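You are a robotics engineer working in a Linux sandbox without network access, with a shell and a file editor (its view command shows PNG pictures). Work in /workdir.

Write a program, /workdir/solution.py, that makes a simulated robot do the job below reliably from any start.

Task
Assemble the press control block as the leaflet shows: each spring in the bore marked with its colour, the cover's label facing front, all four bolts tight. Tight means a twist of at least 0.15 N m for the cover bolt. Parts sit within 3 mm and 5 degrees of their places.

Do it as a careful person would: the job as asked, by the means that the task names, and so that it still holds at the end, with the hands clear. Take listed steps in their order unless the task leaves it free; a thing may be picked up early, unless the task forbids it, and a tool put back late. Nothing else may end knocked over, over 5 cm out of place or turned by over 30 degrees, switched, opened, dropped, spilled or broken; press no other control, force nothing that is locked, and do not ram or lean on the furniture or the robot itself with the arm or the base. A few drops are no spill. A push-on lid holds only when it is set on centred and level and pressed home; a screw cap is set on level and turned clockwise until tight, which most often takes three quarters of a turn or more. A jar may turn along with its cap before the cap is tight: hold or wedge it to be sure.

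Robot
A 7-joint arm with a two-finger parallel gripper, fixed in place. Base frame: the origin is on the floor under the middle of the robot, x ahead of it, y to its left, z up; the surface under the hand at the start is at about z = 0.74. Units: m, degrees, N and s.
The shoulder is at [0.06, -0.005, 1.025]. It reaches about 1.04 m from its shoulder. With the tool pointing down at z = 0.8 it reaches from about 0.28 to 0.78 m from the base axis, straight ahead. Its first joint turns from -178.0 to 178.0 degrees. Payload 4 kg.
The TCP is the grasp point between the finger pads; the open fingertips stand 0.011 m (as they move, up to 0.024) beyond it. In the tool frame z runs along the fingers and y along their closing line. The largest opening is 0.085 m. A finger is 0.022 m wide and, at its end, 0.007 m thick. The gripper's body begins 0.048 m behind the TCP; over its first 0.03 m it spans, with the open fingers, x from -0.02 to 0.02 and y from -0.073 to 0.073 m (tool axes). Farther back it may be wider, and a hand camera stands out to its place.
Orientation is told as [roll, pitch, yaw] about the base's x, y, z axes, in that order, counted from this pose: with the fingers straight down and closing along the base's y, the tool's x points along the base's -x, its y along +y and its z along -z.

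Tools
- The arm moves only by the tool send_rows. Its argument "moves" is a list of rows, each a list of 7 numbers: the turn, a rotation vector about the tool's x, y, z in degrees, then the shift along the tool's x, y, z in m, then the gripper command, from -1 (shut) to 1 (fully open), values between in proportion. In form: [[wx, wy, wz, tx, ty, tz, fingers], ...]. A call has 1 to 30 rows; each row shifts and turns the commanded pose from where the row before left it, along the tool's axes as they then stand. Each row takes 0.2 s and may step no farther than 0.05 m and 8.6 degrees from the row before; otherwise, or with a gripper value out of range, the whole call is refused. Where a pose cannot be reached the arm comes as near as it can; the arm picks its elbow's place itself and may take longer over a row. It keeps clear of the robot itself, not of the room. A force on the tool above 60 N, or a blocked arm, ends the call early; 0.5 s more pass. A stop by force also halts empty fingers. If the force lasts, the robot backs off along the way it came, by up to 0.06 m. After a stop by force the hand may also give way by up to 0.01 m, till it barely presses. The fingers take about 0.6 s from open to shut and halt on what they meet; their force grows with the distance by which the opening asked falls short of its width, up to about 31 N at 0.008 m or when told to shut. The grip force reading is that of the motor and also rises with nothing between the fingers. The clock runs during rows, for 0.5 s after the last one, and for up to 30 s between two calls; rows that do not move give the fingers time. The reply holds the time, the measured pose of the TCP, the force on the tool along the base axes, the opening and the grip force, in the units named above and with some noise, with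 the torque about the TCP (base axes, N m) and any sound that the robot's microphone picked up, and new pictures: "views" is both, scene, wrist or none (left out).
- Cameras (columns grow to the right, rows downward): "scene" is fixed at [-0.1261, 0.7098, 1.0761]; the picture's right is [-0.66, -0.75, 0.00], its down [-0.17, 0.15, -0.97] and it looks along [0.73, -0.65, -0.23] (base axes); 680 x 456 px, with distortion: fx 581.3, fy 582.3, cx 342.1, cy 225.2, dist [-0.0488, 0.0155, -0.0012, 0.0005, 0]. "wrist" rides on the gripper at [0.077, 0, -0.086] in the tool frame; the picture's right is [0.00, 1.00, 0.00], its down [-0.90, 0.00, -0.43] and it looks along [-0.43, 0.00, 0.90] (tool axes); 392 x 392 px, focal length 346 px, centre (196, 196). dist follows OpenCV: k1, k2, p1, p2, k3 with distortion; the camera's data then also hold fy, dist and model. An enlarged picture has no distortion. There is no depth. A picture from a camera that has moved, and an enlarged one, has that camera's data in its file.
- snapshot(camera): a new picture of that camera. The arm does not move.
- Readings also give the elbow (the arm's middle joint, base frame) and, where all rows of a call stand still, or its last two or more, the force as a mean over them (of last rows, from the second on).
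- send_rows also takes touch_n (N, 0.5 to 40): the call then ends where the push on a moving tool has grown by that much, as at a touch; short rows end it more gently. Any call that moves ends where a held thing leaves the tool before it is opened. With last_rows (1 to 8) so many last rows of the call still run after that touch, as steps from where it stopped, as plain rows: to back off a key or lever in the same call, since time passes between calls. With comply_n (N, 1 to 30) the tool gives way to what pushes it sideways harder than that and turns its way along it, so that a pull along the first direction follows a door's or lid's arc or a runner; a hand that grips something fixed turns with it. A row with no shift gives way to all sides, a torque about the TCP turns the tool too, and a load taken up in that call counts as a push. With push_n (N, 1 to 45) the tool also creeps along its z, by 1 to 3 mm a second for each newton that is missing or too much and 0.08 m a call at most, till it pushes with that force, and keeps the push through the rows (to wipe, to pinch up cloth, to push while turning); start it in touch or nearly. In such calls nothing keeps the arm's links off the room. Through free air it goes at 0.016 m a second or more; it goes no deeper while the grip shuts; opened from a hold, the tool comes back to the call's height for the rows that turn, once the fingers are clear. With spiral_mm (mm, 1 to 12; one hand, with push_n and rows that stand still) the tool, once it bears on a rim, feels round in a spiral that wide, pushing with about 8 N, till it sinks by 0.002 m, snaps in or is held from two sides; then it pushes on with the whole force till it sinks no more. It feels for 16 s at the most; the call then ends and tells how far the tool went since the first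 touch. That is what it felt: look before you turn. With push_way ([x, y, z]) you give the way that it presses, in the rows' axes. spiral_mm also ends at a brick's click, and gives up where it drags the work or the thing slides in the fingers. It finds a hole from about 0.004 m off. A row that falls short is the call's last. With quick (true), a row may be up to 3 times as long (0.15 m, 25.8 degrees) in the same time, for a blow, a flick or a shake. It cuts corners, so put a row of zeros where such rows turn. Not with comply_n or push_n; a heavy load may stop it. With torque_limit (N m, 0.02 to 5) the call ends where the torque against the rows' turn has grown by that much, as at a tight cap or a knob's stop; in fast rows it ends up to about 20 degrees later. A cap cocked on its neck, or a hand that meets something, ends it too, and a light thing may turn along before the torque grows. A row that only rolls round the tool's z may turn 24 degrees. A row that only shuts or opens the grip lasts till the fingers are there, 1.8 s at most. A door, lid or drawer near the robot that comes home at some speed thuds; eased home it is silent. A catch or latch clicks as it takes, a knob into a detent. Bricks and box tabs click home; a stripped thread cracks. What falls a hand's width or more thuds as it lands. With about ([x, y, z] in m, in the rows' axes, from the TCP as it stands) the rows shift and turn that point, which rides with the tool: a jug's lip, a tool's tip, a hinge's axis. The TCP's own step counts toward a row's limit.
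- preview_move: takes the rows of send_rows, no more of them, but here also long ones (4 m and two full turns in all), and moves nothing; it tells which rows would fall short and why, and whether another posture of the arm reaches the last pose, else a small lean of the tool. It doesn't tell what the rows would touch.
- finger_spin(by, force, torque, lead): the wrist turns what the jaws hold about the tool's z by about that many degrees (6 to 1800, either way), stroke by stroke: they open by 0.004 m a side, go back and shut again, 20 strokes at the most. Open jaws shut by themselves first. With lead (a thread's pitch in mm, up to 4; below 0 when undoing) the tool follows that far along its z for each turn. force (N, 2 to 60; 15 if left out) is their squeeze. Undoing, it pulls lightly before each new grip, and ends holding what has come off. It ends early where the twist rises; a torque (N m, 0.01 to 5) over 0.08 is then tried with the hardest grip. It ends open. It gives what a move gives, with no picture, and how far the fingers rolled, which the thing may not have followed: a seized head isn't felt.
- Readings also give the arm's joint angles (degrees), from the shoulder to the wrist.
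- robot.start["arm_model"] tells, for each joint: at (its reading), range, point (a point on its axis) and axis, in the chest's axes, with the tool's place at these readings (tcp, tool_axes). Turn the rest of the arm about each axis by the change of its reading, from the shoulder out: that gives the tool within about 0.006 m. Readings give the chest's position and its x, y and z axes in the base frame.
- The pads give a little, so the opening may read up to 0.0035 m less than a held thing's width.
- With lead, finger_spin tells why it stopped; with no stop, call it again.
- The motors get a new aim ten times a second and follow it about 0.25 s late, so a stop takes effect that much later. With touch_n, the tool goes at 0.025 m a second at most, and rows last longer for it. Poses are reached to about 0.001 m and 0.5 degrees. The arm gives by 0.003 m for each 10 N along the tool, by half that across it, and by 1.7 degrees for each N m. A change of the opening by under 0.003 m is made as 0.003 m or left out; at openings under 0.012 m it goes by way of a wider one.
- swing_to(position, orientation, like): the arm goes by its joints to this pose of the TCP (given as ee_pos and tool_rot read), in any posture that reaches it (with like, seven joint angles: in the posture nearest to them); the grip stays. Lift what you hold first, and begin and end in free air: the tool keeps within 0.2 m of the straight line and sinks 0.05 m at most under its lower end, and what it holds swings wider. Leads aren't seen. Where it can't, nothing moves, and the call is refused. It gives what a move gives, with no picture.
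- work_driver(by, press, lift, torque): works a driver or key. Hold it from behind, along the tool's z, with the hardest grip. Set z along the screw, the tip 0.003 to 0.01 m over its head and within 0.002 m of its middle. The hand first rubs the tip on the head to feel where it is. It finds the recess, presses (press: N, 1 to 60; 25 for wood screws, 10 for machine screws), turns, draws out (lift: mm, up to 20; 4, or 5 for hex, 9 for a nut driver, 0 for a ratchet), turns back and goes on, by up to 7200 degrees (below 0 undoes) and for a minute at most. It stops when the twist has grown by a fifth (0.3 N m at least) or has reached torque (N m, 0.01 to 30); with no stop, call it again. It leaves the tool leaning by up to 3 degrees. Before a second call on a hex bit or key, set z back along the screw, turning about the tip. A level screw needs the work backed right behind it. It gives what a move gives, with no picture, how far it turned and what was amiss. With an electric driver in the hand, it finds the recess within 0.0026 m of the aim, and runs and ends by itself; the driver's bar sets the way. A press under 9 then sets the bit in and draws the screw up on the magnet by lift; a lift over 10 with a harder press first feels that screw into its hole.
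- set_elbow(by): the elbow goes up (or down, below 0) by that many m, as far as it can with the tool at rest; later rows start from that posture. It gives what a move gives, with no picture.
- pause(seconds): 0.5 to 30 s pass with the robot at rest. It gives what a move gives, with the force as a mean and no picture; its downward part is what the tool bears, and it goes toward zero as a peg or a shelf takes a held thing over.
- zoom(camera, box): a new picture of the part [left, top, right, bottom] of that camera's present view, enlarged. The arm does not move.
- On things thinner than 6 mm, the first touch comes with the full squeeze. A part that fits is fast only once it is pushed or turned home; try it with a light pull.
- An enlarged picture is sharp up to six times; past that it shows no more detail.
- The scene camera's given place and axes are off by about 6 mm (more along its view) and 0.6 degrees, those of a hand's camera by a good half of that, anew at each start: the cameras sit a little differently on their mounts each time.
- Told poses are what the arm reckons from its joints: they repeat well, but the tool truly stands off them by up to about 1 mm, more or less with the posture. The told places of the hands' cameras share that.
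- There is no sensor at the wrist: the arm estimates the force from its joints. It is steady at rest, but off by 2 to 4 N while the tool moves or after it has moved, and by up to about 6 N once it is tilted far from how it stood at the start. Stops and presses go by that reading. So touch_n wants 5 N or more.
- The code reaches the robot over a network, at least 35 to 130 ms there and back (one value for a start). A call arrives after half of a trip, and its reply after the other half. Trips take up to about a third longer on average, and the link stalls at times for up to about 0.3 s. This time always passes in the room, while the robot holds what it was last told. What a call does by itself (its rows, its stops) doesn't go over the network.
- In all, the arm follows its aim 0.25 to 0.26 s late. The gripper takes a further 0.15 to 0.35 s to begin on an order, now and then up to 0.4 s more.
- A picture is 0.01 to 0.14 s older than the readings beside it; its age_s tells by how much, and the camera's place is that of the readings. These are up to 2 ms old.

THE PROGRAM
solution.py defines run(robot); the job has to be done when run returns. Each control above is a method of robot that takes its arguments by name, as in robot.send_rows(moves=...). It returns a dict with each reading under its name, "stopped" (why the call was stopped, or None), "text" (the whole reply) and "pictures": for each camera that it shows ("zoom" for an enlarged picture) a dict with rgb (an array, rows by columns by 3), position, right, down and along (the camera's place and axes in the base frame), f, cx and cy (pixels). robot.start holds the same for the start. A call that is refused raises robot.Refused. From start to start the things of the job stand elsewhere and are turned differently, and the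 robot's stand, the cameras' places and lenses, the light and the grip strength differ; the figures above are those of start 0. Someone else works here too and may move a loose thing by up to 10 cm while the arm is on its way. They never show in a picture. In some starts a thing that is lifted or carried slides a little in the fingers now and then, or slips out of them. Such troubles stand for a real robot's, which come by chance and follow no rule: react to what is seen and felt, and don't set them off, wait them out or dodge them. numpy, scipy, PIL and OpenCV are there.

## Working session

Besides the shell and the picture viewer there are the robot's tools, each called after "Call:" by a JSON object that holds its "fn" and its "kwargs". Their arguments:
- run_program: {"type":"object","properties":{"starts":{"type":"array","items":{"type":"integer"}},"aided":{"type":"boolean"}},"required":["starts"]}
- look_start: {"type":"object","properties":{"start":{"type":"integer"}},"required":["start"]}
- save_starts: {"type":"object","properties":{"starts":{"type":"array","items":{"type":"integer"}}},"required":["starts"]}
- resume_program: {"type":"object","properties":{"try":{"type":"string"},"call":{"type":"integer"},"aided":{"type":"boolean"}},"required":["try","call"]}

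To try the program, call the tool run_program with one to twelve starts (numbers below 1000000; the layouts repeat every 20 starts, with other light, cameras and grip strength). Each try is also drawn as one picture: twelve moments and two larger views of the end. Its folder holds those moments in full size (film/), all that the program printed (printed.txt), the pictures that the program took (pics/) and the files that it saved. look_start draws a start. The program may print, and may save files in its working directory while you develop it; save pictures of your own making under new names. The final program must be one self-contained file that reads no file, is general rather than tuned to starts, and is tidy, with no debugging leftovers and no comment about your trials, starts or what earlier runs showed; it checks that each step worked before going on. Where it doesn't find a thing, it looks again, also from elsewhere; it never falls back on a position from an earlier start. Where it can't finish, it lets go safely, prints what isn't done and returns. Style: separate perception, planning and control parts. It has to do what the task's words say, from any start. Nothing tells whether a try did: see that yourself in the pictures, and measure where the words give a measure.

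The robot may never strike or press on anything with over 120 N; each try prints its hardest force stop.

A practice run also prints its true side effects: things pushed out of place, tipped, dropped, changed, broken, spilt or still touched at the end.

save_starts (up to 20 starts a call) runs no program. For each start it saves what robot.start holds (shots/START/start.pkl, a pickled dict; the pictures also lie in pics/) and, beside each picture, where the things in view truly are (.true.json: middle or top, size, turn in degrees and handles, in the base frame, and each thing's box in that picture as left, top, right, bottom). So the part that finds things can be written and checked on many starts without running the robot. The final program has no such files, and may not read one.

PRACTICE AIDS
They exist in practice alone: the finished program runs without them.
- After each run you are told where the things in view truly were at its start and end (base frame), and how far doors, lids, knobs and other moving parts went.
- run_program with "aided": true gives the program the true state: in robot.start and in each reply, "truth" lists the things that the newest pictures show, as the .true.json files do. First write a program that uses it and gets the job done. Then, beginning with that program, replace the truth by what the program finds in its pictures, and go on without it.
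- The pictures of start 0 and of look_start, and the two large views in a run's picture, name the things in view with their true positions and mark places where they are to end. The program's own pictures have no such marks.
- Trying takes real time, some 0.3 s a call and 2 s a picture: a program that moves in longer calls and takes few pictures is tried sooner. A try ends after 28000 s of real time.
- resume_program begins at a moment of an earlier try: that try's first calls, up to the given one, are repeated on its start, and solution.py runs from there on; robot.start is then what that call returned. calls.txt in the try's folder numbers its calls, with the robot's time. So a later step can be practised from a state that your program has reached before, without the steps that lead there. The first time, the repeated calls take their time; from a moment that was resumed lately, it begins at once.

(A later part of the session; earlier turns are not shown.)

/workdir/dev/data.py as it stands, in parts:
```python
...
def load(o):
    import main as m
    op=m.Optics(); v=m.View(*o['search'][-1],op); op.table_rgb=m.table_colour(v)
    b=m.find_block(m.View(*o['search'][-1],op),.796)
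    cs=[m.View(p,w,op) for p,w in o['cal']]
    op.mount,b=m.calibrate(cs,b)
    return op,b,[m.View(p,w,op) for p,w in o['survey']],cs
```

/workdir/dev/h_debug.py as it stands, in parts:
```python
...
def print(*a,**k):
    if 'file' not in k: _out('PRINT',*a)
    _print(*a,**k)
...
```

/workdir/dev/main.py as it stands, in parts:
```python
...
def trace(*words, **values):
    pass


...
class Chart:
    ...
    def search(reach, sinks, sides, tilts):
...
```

```bash
cd /workdir
cut -c1-150 runs/019_start0/trace.txt | grep -v stock | head -150
```

```text
61 p22 locate cage share=0.85 moved=[0.42, -0.18, 0.0] painted=1.0 
61 p22 plan cage in the green bore lean=0.0 roll=0.0 top=[359.73, 376.81, 793.86] 
66 p22 took width=31.2 
70 p23 grip first=0.85 share=0.85 shift=[0.14, 0.37, 0.26] tilt=-0.23 
70 p23 HAND cage top=[579.9, 204.4, 886.3] heading=271.9 TRUE d=[-0.6, 0.1, 0.7] tilt=1 yaw=98.0
70 p23 marks n=1.0 shift=[-0.1, 0.18, 0.0] 
73 p23 insert touched=0.0 entry=36.46 drop=7.57 force=[0.3, 2.2, -0.8] 
76 p24 seated cage share=0.81 shift=[-0.28, 0.44, 0.47] 
76 p24 SEAT cage top=[580.32, 205.68, 805.86] TRUE d=[-0.3, 0.3, 0.1] tilt=0 yaw=99.0
78 p25 locate cage share=0.9 moved=[-0.61, 0.8, 0.0] painted=1.0 
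78 p25 plan cage in the red bore lean=0.0 roll=0.0 top=[665.95, 270.61, 793.86] 
85 p25 took width=31.2 
89 p26 grip first=0.85 share=0.85 shift=[-0.02, 0.38, 0.19] tilt=-0.72 
89 p26 HAND cage top=[580.1, 149.42, 885.6] heading=266.3 TRUE d=[-0.6, -0.1, 0.4] tilt=0 yaw=-4.0
89 p26 marks n=1.0 shift=[-0.01, -0.36, 0.0] 
93 p26 insert touched=0.0 entry=36.96 drop=7.57 force=[-1.5, 0.7, -0.5] 
95 p27 seated cage share=0.85 shift=[0.18, 0.79, 0.53] 
95 p27 SEAT cage top=[580.19, 149.31, 805.86] TRUE d=[-0.2, 0.7, 0.1] tilt=0 yaw=-4.0
99 p28 locate cage share=0.88 moved=[0.74, -0.61, 0.0] painted=1.0 
99 p28 plan cage in the blue bore lean=10.0 roll=0.0 top=[682.44, 333.67, 793.86] 
107 p28 took width=31.2 
111 p29 grip first=0.86 share=0.86 shift=[0.17, 0.53, 0.72] tilt=-0.66 
111 p29 HAND cage top=[580.18, 93.2, 886.09] heading=270.4 TRUE d=[0.2, -0.2, 0.9] tilt=0 yaw=176.0
111 p29 marks n=1.0 shift=[0.47, 0.15, 0.0] 
114 p29 insert touched=0.0 entry=33.55 drop=10.86 force=[-2.4, 2.0, -0.9] 
116 p30 seated cage share=0.85 shift=[-0.48, 0.54, 1.19] 
116 p30 SEAT cage top=[580.54, 93.46, 805.86] TRUE d=[-0.5, 0.5, 0.1] tilt=0 yaw=175.0
122 p31 locate poppet share=0.86 moved=[0.02, 0.51, 0.0] painted=1.0 
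122 p31 plan poppet in the green bore lean=0.0 roll=0.0 top=[434.21, 324.83, 793.86] 
126 p31 took width=18.0 
130 p32 grip first=0.75 share=0.75 shift=[0.57, 0.5, 0.04] tilt=-0.42 
130 p32 HAND poppet top=[581.0, 205.46, 886.55] heading=271.3 TRUE d=[0.5, -0.0, 0.4] tilt=1 yaw=40.0
130 p32 marks n=1.0 shift=[-0.38, 0.22, 0.0] 
134 p32 insert touched=0.0 entry=35.61 drop=10.86 force=[0.6, 0.7, -0.3] 
136 p33 seated poppet share=0.83 shift=[-0.15, -0.08, 0.35] 
136 p33 SEAT poppet top=[580.41, 205.68, 813.86] TRUE d=[-0.4, 0.3, 0.1] tilt=0 yaw=38.0
140 p34 locate poppet share=0.9 moved=[0.23, 0.5, 0.0] painted=1.0 
140 p34 plan poppet in the red bore lean=0.0 roll=0.0 top=[453.63, 198.78, 793.86] 
148 p34 took width=16.8 
152 p35 grip first=0.84 share=0.84 shift=[0.14, 0.29, -0.31] tilt=0.0 
152 p35 HAND poppet top=[579.9, 150.31, 886.15] heading=266.1 TRUE d=[-0.7, 0.1, -0.2] tilt=1 yaw=-28.0
152 p35 marks n=1.0 shift=[0.06, -0.16, 0.0] 
155 p35 insert touched=0.0 entry=34.91 drop=10.86 force=[-1.4, 2.5, 0.1] 
157 p36 seated poppet share=0.85 shift=[-0.13, 0.55, -0.09] 
157 p36 SEAT poppet top=[580.35, 149.53, 813.86] TRUE d=[-0.3, 1.5, 0.1] tilt=0 yaw=-23.0
162 p37 locate poppet share=0.88 moved=[-0.13, -0.25, 0.0] painted=1.0 
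162 p37 plan poppet in the blue bore lean=10.0 roll=0.0 top=[680.25, 412.03, 793.86] 
169 p37 took width=18.0 
174 p38 grip first=0.82 share=0.82 shift=[0.88, 0.19, 0.89] tilt=-0.41 
174 p38 HAND poppet top=[580.49, 92.91, 885.76] heading=270.15 TRUE d=[0.9, 0.5, 1.2] tilt=0 yaw=-43.0
174 p38 marks n=1.0 shift=[0.05, -0.09, 0.0] 
177 p38 insert touched=0.0 entry=31.7 drop=14.14 force=[-1.0, 3.4, 0.2] 
179 p39 seated poppet share=0.84 shift=[-0.08, 0.28, 0.71] 
179 p39 SEAT poppet top=[580.28, 93.44, 813.86] TRUE d=[-0.3, 0.6, 0.1] tilt=0 yaw=-41.0
183 p40 locate green spring share=0.76 moved=[0.72, 0.52, 0.0] painted=1.0 
183 p40 plan green spring lean=0.0 roll=0.0 top=[605.93, 334.96, 784.86] 
192 p40 took width=12.0 
196 p41 grip first=0.48 share=0.6 shift=[9.33, 0.86, -12.77] tilt=26.06 
196 p41 HAND green spring top=[579.8, 205.52, 870.3] heading=271.8 TRUE d=[0.5, -0.8, 0.7] tilt=2 yaw=-30.0
196 p41 marks n=1.0 shift=[-0.17, -0.05, 0.0] 
200 p41 insert touched=0.0 entry=23.66 drop=7.57 force=[-0.7, 1.8, 1.2] 
202 p42 seated green spring share=0.71 shift=[0.0, 0.02, -1.5] 
202 p42 SEAT green spring top=[580.36, 205.39, 821.86] TRUE d=[-0.4, 0.6, 0.1] tilt=0 yaw=-24.0
206 p43 locate red spring share=0.74 moved=[0.72, 1.32, 0.0] painted=1.0 
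206 p43 plan red spring lean=0.0 roll=0.0 top=[606.13, 427.27, 784.86] 
210 p43 took width=12.0 
214 p44 grip first=0.69 share=0.69 shift=[1.56, 0.14, -2.75] tilt=-1.86 
214 p44 HAND red spring top=[580.5, 148.16, 868.9] heading=266.2 TRUE d=[0.2, -0.5, 0.1] tilt=1 yaw=-43.0
214 p44 marks n=1.0 shift=[-0.04, 0.05, 0.0] 
218 p44 insert touched=0.0 entry=22.96 drop=7.57 force=[-0.8, 1.8, 1.3] 
220 p45 seated red spring share=0.72 shift=[0.47, -0.84, -4.18] 
220 p45 SEAT red spring top=[580.2, 149.44, 821.86] TRUE d=[-0.2, 0.6, 0.1] tilt=0 yaw=-37.0
224 p46 locate blue spring share=0.69 moved=[0.1, -0.31, 0.0] painted=1.0 
224 p46 plan blue spring lean=0.0 roll=0.0 top=[605.41, 380.63, 784.86] 
231 p46 took width=12.0 
235 p47 grip first=0.68 share=0.68 shift=[0.79, 0.53, -2.04] tilt=-2.34 
235 p47 HAND blue spring top=[579.8, 92.73, 869.5] heading=270.1 TRUE d=[-0.3, 0.2, 0.5] tilt=1 yaw=-36.0
235 p47 marks n=1.0 shift=[0.45, -0.06, 0.0] 
238 p47 insert touched=0.0 entry=23.36 drop=7.57 force=[-0.9, 2.0, 0.2] 
241 p48 seated blue spring share=0.67 shift=[-0.14, 2.29, 4.33] 
241 p48 SEAT blue spring top=[580.52, 93.38, 821.86] TRUE d=[-0.5, 0.6, 0.1] tilt=0 yaw=-33.0
246 p49 locate orifice share=0.94 moved=[0.1, 0.39, 0.0] painted=1.0 
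246 p49 plan orifice lean=10.0 roll=-10.0 top=[513.31, 108.53, 763.86] 
251 p49 took width=12.0 
256 p50 grip first=0.82 share=0.82 shift=[1.09, 0.47, -0.99] tilt=-0.01 
256 p50 HAND orifice top=[596.74, 121.84, 855.8] heading=272.85 TRUE d=[-0.1, 0.3, 0.2] tilt=0 yaw=-116.0
256 p50 marks n=1.0 shift=[-0.22, 0.44, 0.0] 
259 p50 insert touched=0.0 entry=9.93 drop=2.71 force=[-1.5, 1.6, -0.1] 
261 p51 seated orifice share=0.94 shift=[0.04, -0.5, -0.26] 
261 p51 SEAT orifice top=[596.37, 121.78, 807.86] TRUE d=[-0.4, 0.2, 0.1] tilt=0 yaw=-116.0
267 p52 locate dowel share=1.0 moved=[0.37, -0.63, 0.0] painted=1.0 
267 p52 plan dowel 1 lean=0.0 roll=0.0 top=[711.12, -98.42, 769.86] 
275 p52 took width=9.9 
280 p53 grip first=0.73 share=0.73 shift=[0.11, 0.4, 0.0] tilt=-0.74 
280 p53 HAND dowel top=[596.7, 178.02, 861.85] heading=268.5 TRUE d=[0.0, -0.7, -0.9] tilt=1 yaw=-57.0
280 p53 marks n=1.0 shift=[-0.06, -0.37, 0.0] 
283 p53 insert touched=0.0 entry=15.01 drop=1.0 force=[-1.9, 4.3, 1.1] 
285 p54 seated dowel share=0.79 shift=[-0.43, 0.57, 0.29] 
285 p54 SEAT dowel top=[596.43, 177.41, 809.86] TRUE d=[-0.4, 0.6, 0.1] tilt=0 yaw=-55.0
291 p55 locate dowel share=0.93 moved=[0.01, 0.0, 0.0] painted=1.0 
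291 p55 plan dowel 2 lean=0.0 roll=-10.0 top=[717.03, 23.7, 769.86] 
299 p55 took width=9.6 
304 p56 grip first=0.73 share=0.73 shift=[-0.33, 0.46, -0.1] tilt=-0.6 
304 p56 HAND dowel top=[564.8, 120.92, 861.75] heading=263.3 TRUE d=[-1.1, 0.1, 0.2] tilt=1 yaw=-81.0
304 p56 marks n=1.0 shift=[-0.07, -0.1, 0.0] 
307 p56 insert touched=0.0 entry=5.51 drop=9.57 force=[-0.6, 2.1, 0.1] 
309 p57 seated dowel share=0.81 shift=[0.01, 0.31, 0.09] 
309 p57 SEAT dowel top=[564.24, 121.38, 809.86] TRUE d=[-0.2, 0.6, 0.1] tilt=0 yaw=-81.0
314 p58 cover share=0.97 moved=[0.26, -0.22, -0.56] yaw=-0.37 
314 p58 label evidence=0.3 
317 p59 cover share=0.95 moved=[0.34, 0.18, 0.29] yaw=0.07 
325 p59 took width=56.1 
331 p60 HAND cover top=[619.72, 150.29, 868.85] heading=89.87 TRUE d=[-0.3, -0.3, 1.1] tilt=1 yaw=-91.0
331 p60 grip first=0.94 share=0.94 shift=[-0.71, -0.28, 0.61] tilt=-0.68 
331 p60 marks n=2.0 shift=[-0.23, 0.36, 0.0] 
338 p60 cover on touched=0.0 left=-0.58 force=[-1.6, 2.4, -4.5] 
340 p61 cover share=0.97 moved=[-0.27, -0.47, -0.55] yaw=-0.2 
344 p62 locate bolt share=0.72 moved=[0.03, 0.39, 0.0] painted=1.0 
344 p62 plan bolt 1 lean=0.0 roll=-40.0 top=[624.87, -286.21, 797.86] 
351 p62 took width=12.9 
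358 p63 grip first=0.59 share=0.59 shift=[0.55, 0.15, 0.31] tilt=-0.1 
358 p63 HAND bolt top=[598.4, 232.33, 913.53] heading=263.2 TRUE d=[386.4, 72.9, -116.0] tilt=0 yaw=-90.0
358 p63 hole share=1.0 moved=[0.34, -0.23, 0.0] 
362 p63 insert touched=0.0 entry=40.13 drop=1.0 force=[-2.3, 2.3, -1.7] 
364 p64 seated bolt share=0.78 shift=[0.07, 0.31, 0.43] 
364 p64 SEAT bolt top=[598.59, 231.44, 840.86] TRUE d=[26.4, -391.4, -43.4] tilt=0 yaw=-90.0
371 p65 locate bolt share=0.75 moved=[0.09, 0.32, 0.0] painted=1.0 
371 p65 plan bolt 2 lean=0.0 roll=-40.0 top=[625.02, -244.28, 797.86] 
378 p65 took width=13.2 
384 p66 grip first=0.6 share=0.6 shift=[0.83, 0.24, 0.69] tilt=-0.59 
384 p66 HAND bolt top=[562.6, 67.53, 914.63] heading=267.6 TRUE d=[0.6, -0.6, 0.9] tilt=1 yaw=61.0
384 p66 hole share=1.0 moved=[-0.18, 0.0, 0.0] 
388 p66 insert touched=0.0 entry=39.73 drop=1.0 force=[0.7, 1.6, 0.3] 
390 p67 seated bolt share=0.86 shift=[0.29, 0.2, 0.25] 
390 p67 SEAT bolt top=[562.05, 67.52, 840.86] TRUE d=[-0.1, 0.5, -0.4] tilt=0 yaw=61.0
397 p68 locate bolt share=0.78 moved=[1.4, 0.29, 0.0] painted=1.0 
397 p68 plan bolt 3 lean=0.0 roll=-40.0 top=[624.92, -202.3, 797.86] 
401 p68 took width=13.2 
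407 p69 grip first=0.79 share=0.79 shift=[0.75, 0.66, 0.26] tilt=0.18 
407 p69 HAND bolt top=[561.8, 232.0, 914.42] heading=265.1 TRUE d=[-1.0, 0.1, 1.1] tilt=1 yaw=55.0
407 p69 hole share=1.0 moved=[0.9, 0.36, 0.0] 
411 p69 insert touched=0.0 entry=38.83 drop=1.0 force=[-2.4, 1.7, -0.1] 
413 p70 seated bolt share=0.82 shift=[-0.62, 0.08, 0.63] 
413 p70 SEAT bolt top=[563.31, 231.88, 840.86] TRUE d=[-1.3, 0.1, -0.4] tilt=0 yaw=73.0
418 p71 locate bolt share=0.69 moved=[1.45, 0.23, 0.0] painted=1.0 
418 p71 plan bolt 4 lean=0.0 roll=0.0 top=[625.06, -160.37, 797.86] 
423 p71 took width=12.9 
428 p72 grip first=0.87 share=0.87 shift=[0.88, 0.22, -0.13] tilt=-0.45 
428 p72 HAND bolt top=[599.0, 67.9, 914.32] heading=267.0 TRUE d=[-0.1, -0.0, 0.2] tilt=0 yaw=12.0
428 p72 hole share=1.0 moved=[-0.95, -0.45, 0.0] 
```

```bash
cd /workdir; cut -c1-130 runs/019_start0/trace.txt | sed -n '151,200p' | grep -v '^ '; for s in 1 2 3; do echo == $s; grep -h -E "HAND|STOP|PRINT|SOUND|touched=1|spin|block" runs/019_start$s/trace.txt | grep -v '^ ' | sed -E 's/top=\[[^]]*\] //; s/heading=[0-9.]* //; s/yaw=.*//' | cut -c1-150; done
```

```text
428 p72 hole share=1.0 moved=[-0.95, -0.45, 0.0] 
432 p72 insert touched=0.0 entry=39.03 drop=1.0 force=[-1.5, 1.4, -0.7] 
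434 p73 seated bolt share=0.81 shift=[0.34, 0.59, 0.47] 
434 p73 SEAT bolt top=[598.0, 67.35, 840.86] TRUE d=[0.0, 0.6, -0.4] tilt=0 yaw=13.0
437 p74 seated bolt share=0.79 shift=[0.32, 0.03, -0.21] 
437 p74 SEAT bolt top=[598.36, 231.35, 840.86] TRUE d=[-36.4, 0.6, -0.4] tilt=0 yaw=73.0
502 p74 spin None  by=1632.06 z=857.2 
564 p74 STOP finger_spin the twist at the wrist rose to the torque asked for [0.5985, 0.2322, 0.8561] 0.0189
564 p74 spin the twist at the wrist rose to the torque asked for  by=1488.06 z=856.1 
600 p74 STOP finger_spin the twist at the wrist rose to the torque asked for [0.5987, 0.2318, 0.8561] 0.0183
600 p74 spin the twist at the wrist rose to the torque asked for  by=1142.46 z=856.1 
601 p75 seated bolt share=0.89 shift=[0.41, 0.0, 0.22] 
601 p75 SEAT tight bolt top=[598.36, 231.35, 840.86] TRUE d=[-36.4, 0.6, -0.4] tilt=0 yaw=73.0
603 p76 seated bolt share=0.74 shift=[0.12, 0.17, -0.55] 
603 p76 SEAT bolt top=[562.0, 67.43, 840.86] TRUE d=[0.0, 0.6, -0.4] tilt=0 yaw=61.0
669 p76 spin None  by=1660.86 z=855.8 
741 p76 STOP finger_spin the twist at the wrist rose to the torque asked for [0.5619, 0.0677, 0.8552] 0.0204
741 p76 spin the twist at the wrist rose to the torque asked for  by=1315.26 z=855.2 
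814 p76 spin None  by=1084.86 z=856.8 
879 p76 spin None  by=1315.26 z=856.6 
932 p76 STOP finger_spin the twist at the wrist rose to the torque asked for [0.5616, 0.0685, 0.8565] 0.0201
932 p76 spin the twist at the wrist rose to the torque asked for  by=1344.06 z=856.5 
933 p77 seated bolt share=0.85 shift=[0.09, 0.06, 0.02] 
933 p77 SEAT tight bolt top=[562.0, 67.43, 840.86] TRUE d=[0.0, 0.6, -5.4] tilt=0 yaw=40.0
938 p78 seated bolt share=0.79 shift=[0.49, 0.09, 0.18] 
938 p78 SEAT bolt top=[562.36, 231.43, 840.86] TRUE d=[-0.4, 0.6, -0.4] tilt=0 yaw=73.0
1004 p78 spin None  by=1430.46 z=854.0 
1050 p78 spin None  by=451.26 z=852.2 
1069 p78 STOP finger_spin the twist at the wrist rose to the torque asked for [0.5625, 0.2311, 0.8547] 0.0195
1069 p78 spin the twist at the wrist rose to the torque asked for  by=278.46 z=854.7 
1141 p78 spin None  by=825.66 z=854.9 
1204 p78 spin None  by=854.46 z=855.5 
1263 p78 STOP finger_spin the twist at the wrist rose to the torque asked for [0.563, 0.2324, 0.8571] 0.0189
1263 p78 spin the twist at the wrist rose to the torque asked for  by=1113.66 z=857.1 
1264 p79 seated bolt share=0.86 shift=[0.37, -0.09, 0.26] 
1264 p79 SEAT tight bolt top=[562.36, 231.43, 840.86] TRUE d=[-0.4, 0.6, -5.4] tilt=0 yaw=49.0
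1269 p80 seated bolt share=0.83 shift=[0.02, 0.22, -0.26] 
1269 p80 SEAT bolt top=[598.0, 67.35, 840.86] TRUE d=[0.0, 0.6, -0.4] tilt=0 yaw=12.0
1274 p80 Traceback (most recent call last):
== 1
74 p23 HAND cage TRUE d=[1.6, 0.9, -0.5] tilt=0 
94 p26 HAND cage TRUE d=[2.5, 0.7, 0.2] tilt=0 
115 p29 HAND cage TRUE d=[-0.8, -0.9, -0.4] tilt=0 
136 p32 HAND poppet TRUE d=[1.1, 0.7, 0.3] tilt=0 
156 p35 HAND poppet TRUE d=[1.8, 1.3, -0.5] tilt=0 
181 p38 HAND poppet TRUE d=[2.5, 1.0, 0.3] tilt=1 
206 p41 HAND green spring TRUE d=[1.9, 0.7, 0.3] tilt=1 
226 p44 HAND red spring TRUE d=[1.7, 0.7, 0.1] tilt=2 
247 p47 HAND blue spring TRUE d=[-1.9, -1.5, -0.1] tilt=1 
273 p50 HAND orifice TRUE d=[1.0, 1.0, 0.9] tilt=0 
297 p53 HAND dowel TRUE d=[2.3, 1.4, 0.6] tilt=0 
320 p56 HAND dowel TRUE d=[-0.3, -1.3, 0.3] tilt=1 
322 p56 insert touched=1.0 entry=2.26 drop=9.57 force=[-0.7, -2.0, 1.2] 
328 p57 HAND dowel TRUE d=[1.2, 0.4, -0.1] tilt=1 
331 p57 insert touched=1.0 entry=1.26 drop=9.57 force=[-0.9, -2.5, 1.9] 
332 p58 HAND dowel TRUE d=[1.3, 0.3, 0.4] tilt=1 
334 p58 insert touched=1.0 entry=1.66 drop=9.57 force=[0.7, -2.2, 0.8] 
334 p58 PRINT dowel 2: it does not go into its hole
351 p59 block moved=[-1.06, -0.37, 0.0] 
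387 p72 PRINT dowel 2: the dowel is not where it was
391 p73 block moved=[0.03, 0.07, 0.0] 
436 p87 HAND dowel TRUE d=[-1.5, -1.6, -0.2] tilt=1 
458 p91 HAND cover TRUE d=[-1.8, -1.1, -0.6] tilt=1 
486 p94 HAND bolt TRUE d=[1.3, 2.1, 0.3] tilt=2 
509 p97 HAND bolt TRUE d=[-0.5, -0.5, -0.5] tilt=1 
533 p100 HAND bolt TRUE d=[0.6, 1.6, 0.3] tilt=2 
553 p103 HAND bolt TRUE d=[-2.0, -1.3, -0.1] tilt=0 
631 p105 spin None  by=1529.94 z=856.9 
694 p105 STOP finger_spin the twist at the wrist rose to the torque asked for [0.5965, 0.1337, 0.8552] 0.0189
694 p105 spin the twist at the wrist rose to the torque asked for  by=1328.34 z=855.2 
759 p105 spin None  by=637.14 z=855.7 
827 p105 spin None  by=809.94 z=855.6 
894 p105 spin None  by=838.74 z=856.2 
956 p105 spin None  by=1040.34 z=857.1 
960 p105 STOP finger_spin the grip shut on nothing [0.5969, 0.1317, 0.8611] 0.0
960 p105 spin the grip shut on nothing  by=1328.34 z=861.1 
== 2
68 p22 STOP send_rows stopped in row 4: the held thing left the tool; the commanded pose is now the measured one [0.6878, 0.1548, 0.9251] 0.0
68 p22 PRINT cage in the green bore: it slipped out of the fingers
71 p23 block moved=[0.08, -0.16, 0.0] 
116 p37 HAND cage TRUE d=[0.3, -0.2, 0.3] tilt=0 
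142 p40 HAND cage TRUE d=[-0.2, 0.0, 0.2] tilt=0 
152 p42 PRINT cage in the blue bore: the cage is not where it was
156 p43 block moved=[-0.05, 0.07, 0.0] 
190 p55 PRINT cage in the blue bore: the arm falls short of its pose
194 p56 block moved=[-0.05, -0.48, 0.0] 
228 p68 PRINT cage in the blue bore: the arm falls short of its pose
232 p69 block moved=[-0.14, 0.25, 0.0] 
265 p81 PRINT cage in the blue bore: the arm falls short of its pose
269 p82 block moved=[0.32, -0.31, 0.0] 
302 p94 PRINT cage in the blue bore: the arm falls short of its pose
305 p94 PRINT Not done: cage in the blue bore, poppet in the green bore, poppet in the red bore, poppet in the blue bore, green spring, red spring, bl
== 3
73 p23 HAND cage TRUE d=[-0.5, 0.9, -0.3] tilt=0 
95 p26 HAND cage TRUE d=[-0.5, 0.7, 0.1] tilt=0 
119 p29 HAND cage TRUE d=[-0.5, 0.0, -1.3] tilt=0 
142 p32 HAND poppet TRUE d=[-0.3, 0.5, 0.2] tilt=1 
163 p35 HAND poppet TRUE d=[-0.9, 0.8, -0.3] tilt=0 
186 p38 HAND poppet TRUE d=[-0.2, -0.6, -1.7] tilt=1 
211 p41 HAND green spring TRUE d=[0.1, 0.2, 1.0] tilt=2 
233 p44 HAND red spring TRUE d=[0.5, 0.4, 0.3] tilt=2 
253 p47 HAND blue spring TRUE d=[-0.2, -0.0, 0.2] tilt=1 
273 p50 HAND orifice TRUE d=[-0.8, 0.5, -0.4] tilt=0 
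295 p53 HAND dowel TRUE d=[-1.2, 0.6, -5.7] tilt=1 
299 p53 insert touched=1.0 entry=10.41 drop=1.0 force=[0.9, 1.8, 1.5] 
313 p55 STOP send_rows stopped in row 7: the held thing left the tool; the commanded pose is now the measured one [0.5149, 0.0383, 0.9245] 0.0
313 p55 SOUND heard thud
313 p55 PRINT dowel 2: it slipped out of the fingers
316 p56 block moved=[-0.24, -0.3, 0.0] 
350 p69 PRINT dowel 2: the dowel is not where it was
356 p70 block moved=[-0.1, -0.22, 0.0] 
393 p83 PRINT dowel 2: the dowel is not where it was
398 p84 block moved=[0.12, -0.02, 0.0] 
424 p96 PRINT dowel 2: no dowel is seen where the fingers have room
432 p97 block moved=[0.18, -0.06, 0.0] 
458 p109 PRINT dowel 2: no dowel is seen where the fingers have room
463 p109 PRINT Not done: dowel 2, cover, bolt 1, bolt 2, bolt 3, bolt 4, tightening bolt 1, tightening bolt 2, tightening bolt 3, tightening bolt 4
```

```bash
cd /workdir; ls runs/019_start2 runs/019_start2/pics | head -20; grep -n -A1 -B3 "falls short" runs/019_start2/trace.txt | head -8 | cut -c1-600;  grep stock runs/019_start3/trace.txt | tail -4 | cut -c1-400; sed -n 185,192p runs/019_start2/calls.txt | cut -c1-300; grep -A12 "plan dowel 2" runs/019_start1/trace.txt | cut -c1-140 | head -16
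```

```text
runs/019_start2:
calls.txt
film
film.png
pics
printed.txt
solution.py
trace.txt

runs/019_start2/pics:
000_scene.json
000_scene.png
000_wrist.json
000_wrist.png
005_wrist.json
005_wrist.png
007_wrist.json
007_wrist.png
009_wrist.json
009_wrist.png
29-152 p42 PRINT cage in the blue bore: the cage is not where it was
30-156 p43 block moved=[-0.05, 0.07, 0.0] yaw=0.04 
31-182 p55 stock [('orifice', [0.466, -0.137]), ('bolt', [0.625, -0.485]), ('bolt', [0.625, -0.443]), ('blue spring', [0.605, 0.182]), ('poppet', [0.502, 0.215]), ('poppet', [0.486, -0.058]), ('green spring', [0.504, 0.05]), ('poppet', [0.612, 0.464]), ('red spring', [0.605, 0.227]), ('bolt', [0.624, -0.401]), ('bolt', [0.624, -0.359]), ('dowel', [0.692, -0.342]), ('dowel', [0.707, -0.423]), ('cage', [0.718, 0.208]), ('dowel', [0.74, 0.234]), ('red spring', [0.55, -0.488]), ('red spring', [0.547, -0.509])] 
32:190 p55 PRINT cage in the blue bore: the arm falls short of its pose
33-194 p56 block moved=[-0.05, -0.48, 0.0] yaw=0.0 
34-219 p68 stock [('orifice', [0.468, -0.138]), ('bolt', [0.625, -0.485]), ('blue spring', [0.605, 0.182]), ('bolt', [0.625, -0.443]), ('poppet', [0.486, -0.058]), ('green spring', [0.503, 0.05]), ('poppet', [0.502, 0.215]), ('poppet', [0.612, 0.465]), ('bolt', [0.624, -0.401]), ('bolt', [0.624, -0.359]), ('red spring', [0.605, 0.227]), ('dowel', [0.707, -0.424]), ('dowel', [0.692, -0.343]), ('cage', [0.718, 0.208]), ('dowel', [0.641, -0.44]), ('dowel', [0.641, -0.485]), ('dowel', [0.74, 0.233]), ('dowel', [0.728, 0.241]), ('red spring', [0.547, -0.51])] 
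35:228 p68 PRINT cage in the blue bore: the arm falls short of its pose
36-232 p69 block moved=[-0.14, 0.25, 0.0] yaw=0.02 
341 p68 stock [('bolt', [0.624, -0.385]), ('bolt', [0.621, -0.26]), ('bolt', [0.621, -0.302]), ('bolt', [0.623, -0.343]), ('cage', [0.354, 0.041]), ('poppet', [0.59, -0.149]), ('dowel', [0.355, 0.08]), ('dowel', [0.641, -0.341]), ('cage', [0.325, -0.091]), ('poppet', [0.364, 0.014]), ('red spring', [0.544, -0.41]), ('dowel', [0.278, 0.147]), ('dowel', [0.357, 0.063])] 
384 p82 stock [('bolt', [0.623, -0.385]), ('bolt', [0.622, -0.302]), ('bolt', [0.623, -0.343]), ('bolt', [0.622, -0.26]), ('cage', [0.363, 0.07]), ('poppet', [0.285, 0.178]), ('dowel', [0.273, 0.201]), ('dowel', [0.64, -0.341]), ('dowel', [0.64, -0.386]), ('red spring', [0.545, -0.412])] 
424 p96 stock [('bolt', [0.623, -0.385]), ('bolt', [0.621, -0.302]), ('bolt', [0.623, -0.343]), ('bolt', [0.622, -0.26]), ('cage', [0.376, 0.054]), ('dowel', [0.639, -0.341]), ('dowel', [0.639, -0.386]), ('poppet', [0.284, 0.184]), ('red spring', [0.545, -0.41])] 
458 p109 stock [('bolt', [0.623, -0.385]), ('bolt', [0.622, -0.302]), ('bolt', [0.622, -0.26]), ('bolt', [0.623, -0.343]), ('cage', [0.366, 0.068]), ('poppet', [0.285, 0.184]), ('red spring', [0.544, -0.412])] 
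185 226.4 s send_rows
186 227.2 s send_rows
187 227.9 s send_rows
188 230.5 s send_rows
189 231.5 s send_rows
190 231.6 s snapshot
191 232.4 s send_rows
192 233.5 s send_rows
310 p55 plan dowel 2 lean=0.0 roll=-80.0 top=[584.51, -76.08, 770.31] 
316 p55 took width=9.9 
320 p56 grip first=0.84 share=0.84 shift=[1.63, -0.8, -0.71] tilt=0.29 
320 p56 HAND dowel top=[564.7, 23.28, 861.65] heading=92.6 TRUE d=[-0.3, -1.3, 0.3] tilt=1 yaw=0.0
320 p56 marks n=1.0 shift=[-1.32, 0.48, 0.0] 
322 p56 insert touched=1.0 entry=2.26 drop=9.57 force=[-0.7, -2.0, 1.2] 
328 p57 grip first=0.82 share=0.82 shift=[1.21, 0.92, -0.26] tilt=0.4 
328 p57 HAND dowel top=[563.5, 23.22, 862.05] heading=272.4 TRUE d=[1.2, 0.4, -0.1] tilt=1 yaw=180.0
328 p57 marks n=1.0 shift=[1.3, -0.41, 0.0] 
331 p57 insert touched=1.0 entry=1.26 drop=9.57 force=[-0.9, -2.5, 1.9] 
332 p58 grip first=0.82 share=0.82 shift=[1.13, 0.93, -0.15] tilt=0.4 
332 p58 HAND dowel top=[564.6, 22.29, 862.55] heading=272.9 TRUE d=[1.3, 0.3, 0.4] tilt=1 yaw=180.0
332 p58 marks n=1.0 shift=[-0.07, -0.17, 0.0] 
--
427 p86 plan dowel 2 lean=0.0 roll=-80.0 top=[585.48, -76.55, 770.31] 
432 p86 took width=9.9 
```

View /workdir/runs/019_start3/film.png

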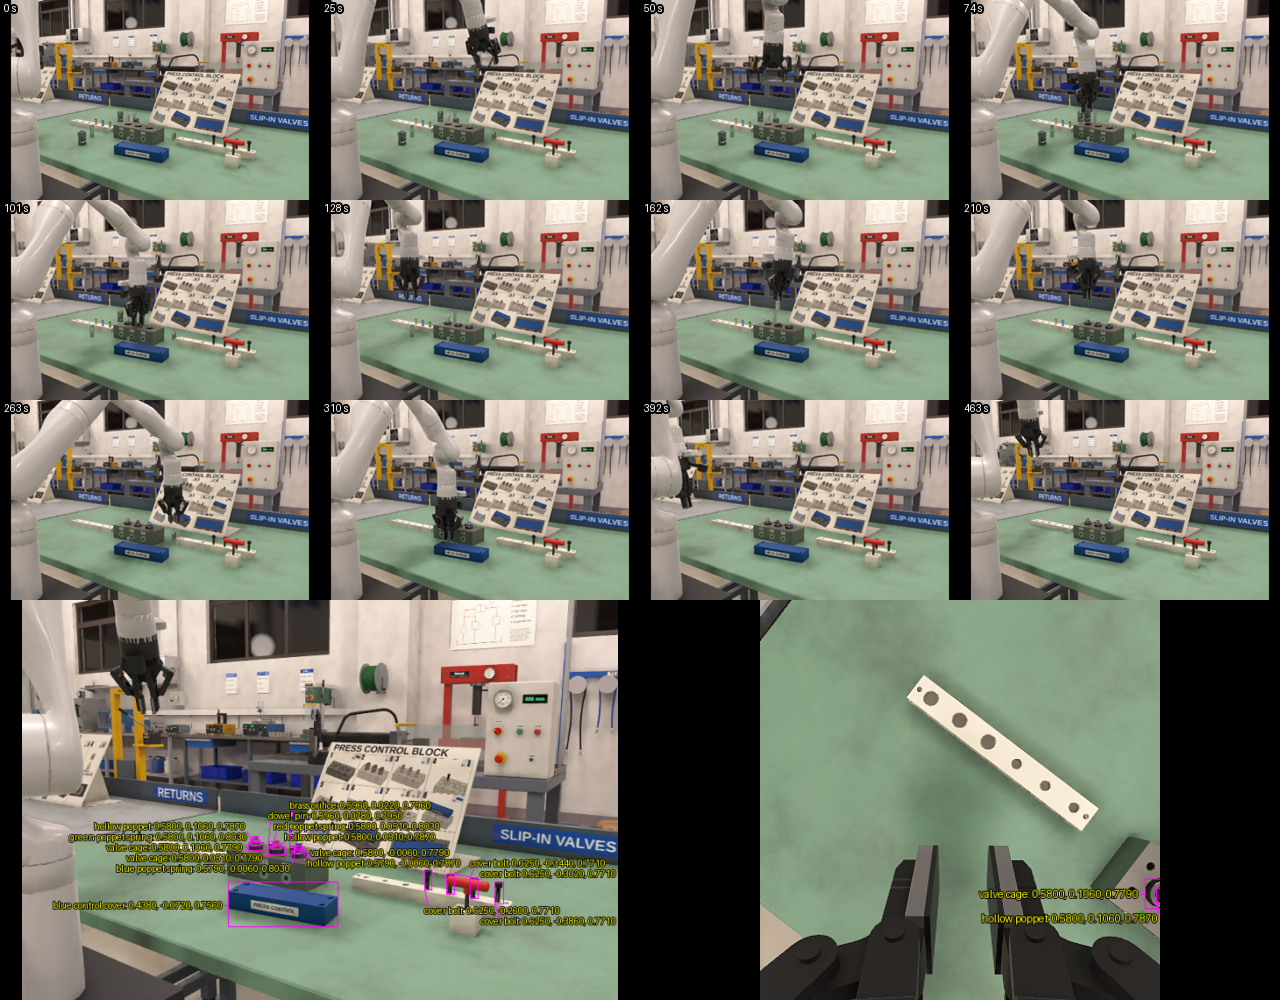

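```bash
cd /workdir; ls runs/019_start3/pics | sed -n '110,130p' | tr '\n' ' '; ls runs/019_start3/film; grep -n "31[0-9]\.[0-9] s" runs/019_start3/calls.txt; python3 - <<'E'
import glob,cv2,numpy as np,json
fs=sorted(glob.glob('/workdir/runs/019_start3/pics/*.png'))
fs=[f for f in fs if 'scene' not in f][55:69]
print(fs[0],fs[1]); print(json.load(open(fs[1].replace('.png','.json'))))
t=[cv2.resize(cv2.imread(f),(392,392)) for f in fs[:2]+fs[2:8]]
cv2.imwrite('/workdir/dev/t.png',np.vstack([np.hstack(t[i:i+4]) for i in (0,4)]))
E
```

```text
241_zoom.png 246_zoom.json 246_zoom.png 249_zoom.json 249_zoom.png 257_wrist.json 257_wrist.png 261_wrist.json 261_wrist.png 263_wrist.json 263_wrist.png 265_wrist.json 265_wrist.png 267_wrist.json 267_wrist.png 270_wrist.json 270_wrist.png 272_wrist.json 272_wrist.png 274_wrist.json 274_wrist.png 00_0s.png
01_25s.png
02_50s.png
03_74s.png
04_101s.png
05_128s.png
06_162s.png
07_210s.png
08_263s.png
09_310s.png
10_392s.png
11_463s.png
219:219 310.9 s send_rows
220:220 313.0 s send_rows
221:221 314.9 s send_rows
222:222 315.9 s send_rows
223:223 316.0 s snapshot
224:224 316.9 s send_rows
225:225 317.9 s send_rows
/workdir/runs/019_start3/pics/249_zoom.png /workdir/runs/019_start3/pics/257_wrist.png
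{'position': [0.5446, 0.051, 1.1549], 'right': [0.0972, -0.9953, 0.0016], 'down': [-0.9952, -0.0971, 0.0052], 'along': [-0.0051, -0.002, -1.0], 'f': 345.5, 'cx': 196.0, 'cy': 196.0, 'age_s': 0.135}
```

View /workdir/dev/t.png

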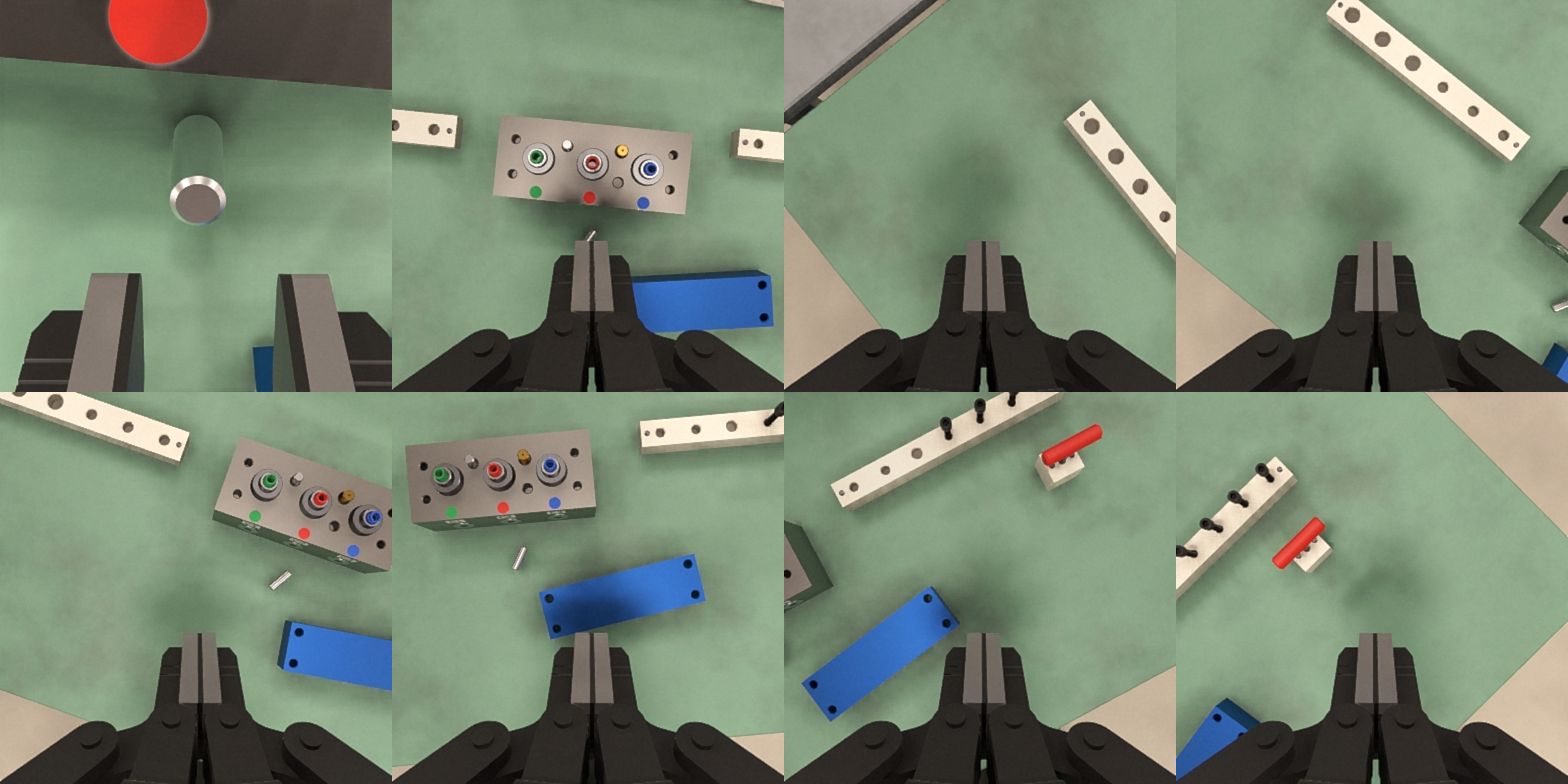

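```bash
cd /workdir; python3 - <<'E'
import glob,cv2,numpy as np,json
fs=sorted(glob.glob('/workdir/runs/019_start2/pics/*.png'))
fs=[f for f in fs if 'scene' not in f]
sel=[22,23,41,42,33,34,35,32]
t=[cv2.resize(cv2.imread(fs[i]),(392,392)) for i in sel]
cv2.imwrite('/workdir/dev/t.png',np.vstack([np.hstack(t[i:i+4]) for i in (0,4)]))
E
sed -n 46,54p runs/019_start2/calls.txt; ls start0/pics; python3 - <<'E'
import cv2
im=cv2.imread('/workdir/runs/019_start2/film/'+sorted(__import__('os').listdir('/workdir/runs/019_start2/film'))[-1]); print(im.shape)
E
```

```text
46 59.7 s send_rows
47 60.9 s send_rows
48 61.0 s zoom
49 62.2 s send_rows
50 64.3 s send_rows
51 65.3 s send_rows
52 66.5 s send_rows
53 67.8 s send_rows
54 70.0 s send_rows
000_scene.json
000_scene.png
000_wrist.json
000_wrist.png
(400, 640, 3)
```

View /workdir/dev/t.png

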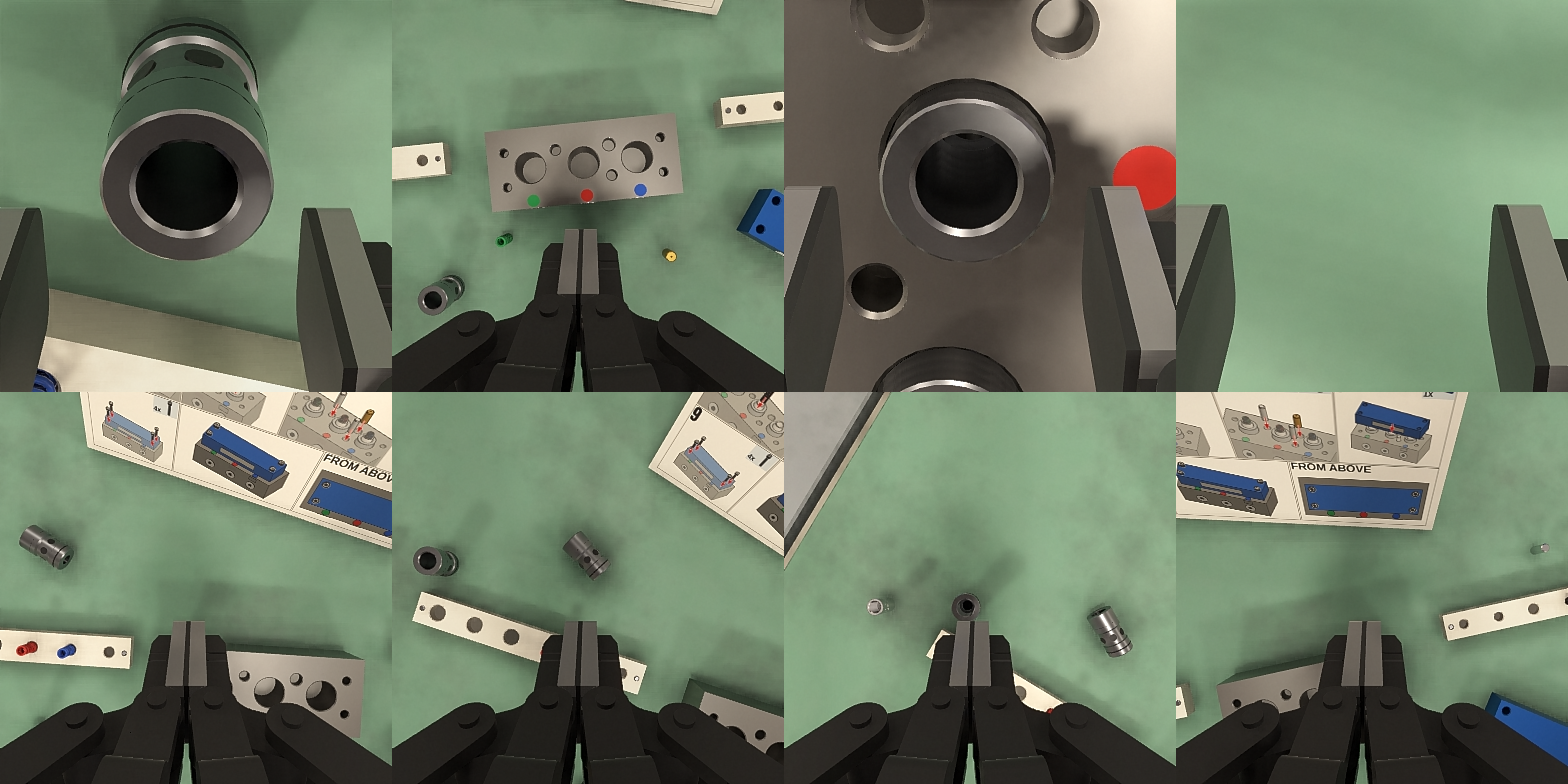

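```bash
cd /workdir; for s in 1 3; do python3 - $s <<'E'
import re,sys
L=open(f'/workdir/runs/019_start{sys.argv[1]}/trace.txt').read().split('\n')
out=''
for l in L:
    w=l.split()
    if len(w)<3: continue
    g=lambda k:(re.search(k+r'=(\[.*?\]|\S+)',l) or [0,''])[1].replace(' ','')
    if w[2]=='plan': out+='\n%s L%s r%s'%(w[3][:4],g('lean')[:-2],g('roll')[:-2])
    if w[2]=='took': out+=' w'+g('width')
    if w[2]=='grip': out+=' G%s/%s %s t%s'%(g('first'),g('share'),g('shift'),g('tilt'))
    if w[2]=='HAND': out+=' h%d T%s'%(float(g('heading')),g('d'))
    if w[2] in('marks','hole'): out+=' M%s'%(g('shift') or g('moved'))[:-5]
    if w[2]=='seated': out+=' S%s %s'%(g('share'),g('shift'))
print(out)
E
done
```

```text
cage L0 r0 w30.9 G0.86/0.86 [0.58,0.93,0.25] t-1.2 h271 T[1.6,0.9,-0.5] M[0.8,-0.08 S0.81 [0.21,1.64,1.76]
cage L0 r0 w30.3 G0.87/0.87 [0.88,0.8,0.43] t-0.79 h265 T[2.5,0.7,0.2] M[-0.19,0.15 S0.85 [-0.62,1.28,1.1]
cage L0 r0 w30.9 G0.82/0.82 [0.59,-0.48,0.48] t-0.26 h89 T[-0.8,-0.9,-0.4] M[-1.34,0.39 S0.85 [0.41,-0.14,1.07]
popp L0 r0 w16.8 G0.84/0.84 [-0.15,0.88,0.68] t-0.4 h271 T[1.1,0.7,0.3] M[1.47,-0.56 S0.85 [0.24,0.13,0.49]
popp L0 r0 w17.7 G0.86/0.86 [0.75,1.22,0.44] t-0.42 h265 T[1.8,1.3,-0.5] M[0.1,0.0 S0.84 [-0.11,0.62,0.64]
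popp L31 r0 w16.8 G0.73/0.73 [1.31,0.87,0.38] t-0.0 h269 T[2.5,1.0,0.3] M[-1.18,-0.03 S0.78 [0.02,0.15,0.12]
gree L0 r0 w12.0 G0.68/0.68 [1.42,0.53,0.15] t-0.26 h271 T[1.9,0.7,0.3] M[1.22,0.19 S0.6 [0.81,0.09,0.99]
red L0 r0 w12.0 G0.68/0.68 [0.16,0.97,0.0] t-1.84 h265 T[1.7,0.7,0.1] M[-0.04,-0.12 S0.76 [0.23,-0.2,-1.85]
blue L0 r0 w12.0 G0.59/0.59 [1.65,-1.0,-1.37] t0.41 h89 T[-1.9,-1.5,-0.1] M[-1.67,0.78 S0.62 [-0.17,0.87,-4.65]
orif L10 r120 w11.7 G0.84/0.84 [0.7,0.53,0.26] t0.07 h272 T[1.0,1.0,0.9] M[0.77,-0.62 S0.94 [0.58,-0.21,-0.16]
dowe L0 r0 w9.9 G0.79/0.79 [1.39,1.02,0.24] t-0.03 h268 T[2.3,1.4,0.6] M[0.79,0.1 S0.81 [0.24,0.43,0.45]
dowe L0 r-80 w9.9 G0.84/0.84 [1.63,-0.8,-0.71] t0.29 h92 T[-0.3,-1.3,0.3] M[-1.32,0.48 G0.82/0.82 [1.21,0.92,-0.26] t0.4 h272 T[1.2,0.4,-0.1] M[1.3,-0.41 G0.82/0.82 [1.13,0.93,-0.15] t0.4 h272 T[1.3,0.3,0.4] M[-0.07,-0.17
dowe L0 r-80 w9.9 G0.81/0.81 [1.07,-0.78,-1.86] t0.45 h92 T[-1.5,-1.6,-0.2] M[-0.24,0.8 S0.86 [-0.28,0.0,0.16] w56.1 h90 T[-1.8,-1.1,-0.6] G0.94/0.94 [0.87,-0.5,0.22] t1.07 M[-0.45,0.34
bolt L0 r-30 w13.2 G0.54/0.54 [0.4,0.99,1.16] t-1.28 h264 T[1.3,2.1,0.3] M[2.38,-0.34 S0.85 [-0.6,0.91,2.07]
bolt L0 r-30 w13.2 G0.55/0.55 [0.65,-0.54,0.08] t-0.48 h96 T[-0.5,-0.5,-0.5] M[-1.86,-0.3 S0.88 [-0.29,0.32,0.53]
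bolt L0 r-30 w13.2 G0.55/0.67 [6.34,0.69,-7.49] t-8.23 h264 T[0.6,1.6,0.3] M[1.74,0.41 S0.85 [-0.18,0.9,2.33]
bolt L0 r0 w13.2 G0.81/0.81 [0.06,-0.78,0.0] t-0.17 h96 T[-2.0,-1.3,-0.1] M[-1.58,-0.44 S0.78 [-0.17,0.18,0.33] S0.86 [0.88,0.12,0.33]

cage L0 r0 w31.2 G0.86/0.86 [-0.6,-0.8,-0.25] t-0.79 h271 T[-0.5,0.9,-0.3] M[-0.29,-0.03 S0.81 [-0.08,0.02,0.24]
cage L0 r0 w30.7 G0.86/0.86 [-1.23,-1.14,0.12] t-0.6 h265 T[-0.5,0.7,0.1] M[0.07,-0.0 S0.81 [-0.46,0.27,0.43]
cage L18 r0 w31.2 G0.82/0.82 [-0.87,-0.96,-0.61] t-0.41 h269 T[-0.5,0.0,-1.3] M[0.28,0.15 S0.86 [-0.33,0.29,1.2]
popp L0 r0 w18.0 G0.83/0.83 [-0.12,-0.95,0.09] t-0.43 h271 T[-0.3,0.5,0.2] M[-0.28,-0.44 S0.87 [-0.26,-0.12,0.06]
popp L10 r0 w16.8 G0.69/0.69 [-1.38,-1.02,0.01] t-0.39 h265 T[-0.9,0.8,-0.3] M[0.12,0.27 S0.8 [-0.1,0.81,0.61]
popp L18 r0 w16.8 G0.62/0.62 [-0.42,0.13,-0.56] t-0.13 h89 T[-0.2,-0.6,-1.7] M[0.27,0.26 S0.96 [0.16,-0.57,0.72]
gree L0 r0 w12.0 G0.59/0.69 [-3.1,-0.42,0.84] t-25.44 h271 T[0.1,0.2,1.0] M[-0.32,-0.36 S0.6 [-0.55,1.98,3.94]
red L0 r0 w12.0 G0.64/0.64 [0.64,-0.31,-0.27] t0.85 h265 T[0.5,0.4,0.3] M[-0.06,0.1 S0.69 [-0.12,-0.83,-4.88]
blue L0 r0 w12.0 G0.72/0.72 [0.68,0.27,-0.4] t0.8 h89 T[-0.2,-0.0,0.2] M[0.67,0.04 S0.75 [-0.94,-1.43,0.43]
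orif L10 r20 w11.5 G0.86/0.86 [-0.58,-0.38,-0.98] t0.17 h272 T[-0.8,0.5,-0.4] M[-0.23,-0.07 S0.94 [-0.37,-0.26,-0.28]
dowe L0 r-10 w9.6 G0.32/0.77 [-1.31,-0.79,-5.11] t0.66 h268 T[-1.2,0.6,-5.7] M[-0.36,0.09 S0.79 [0.04,0.46,0.73]
dowe L0 r0 w10.1
```

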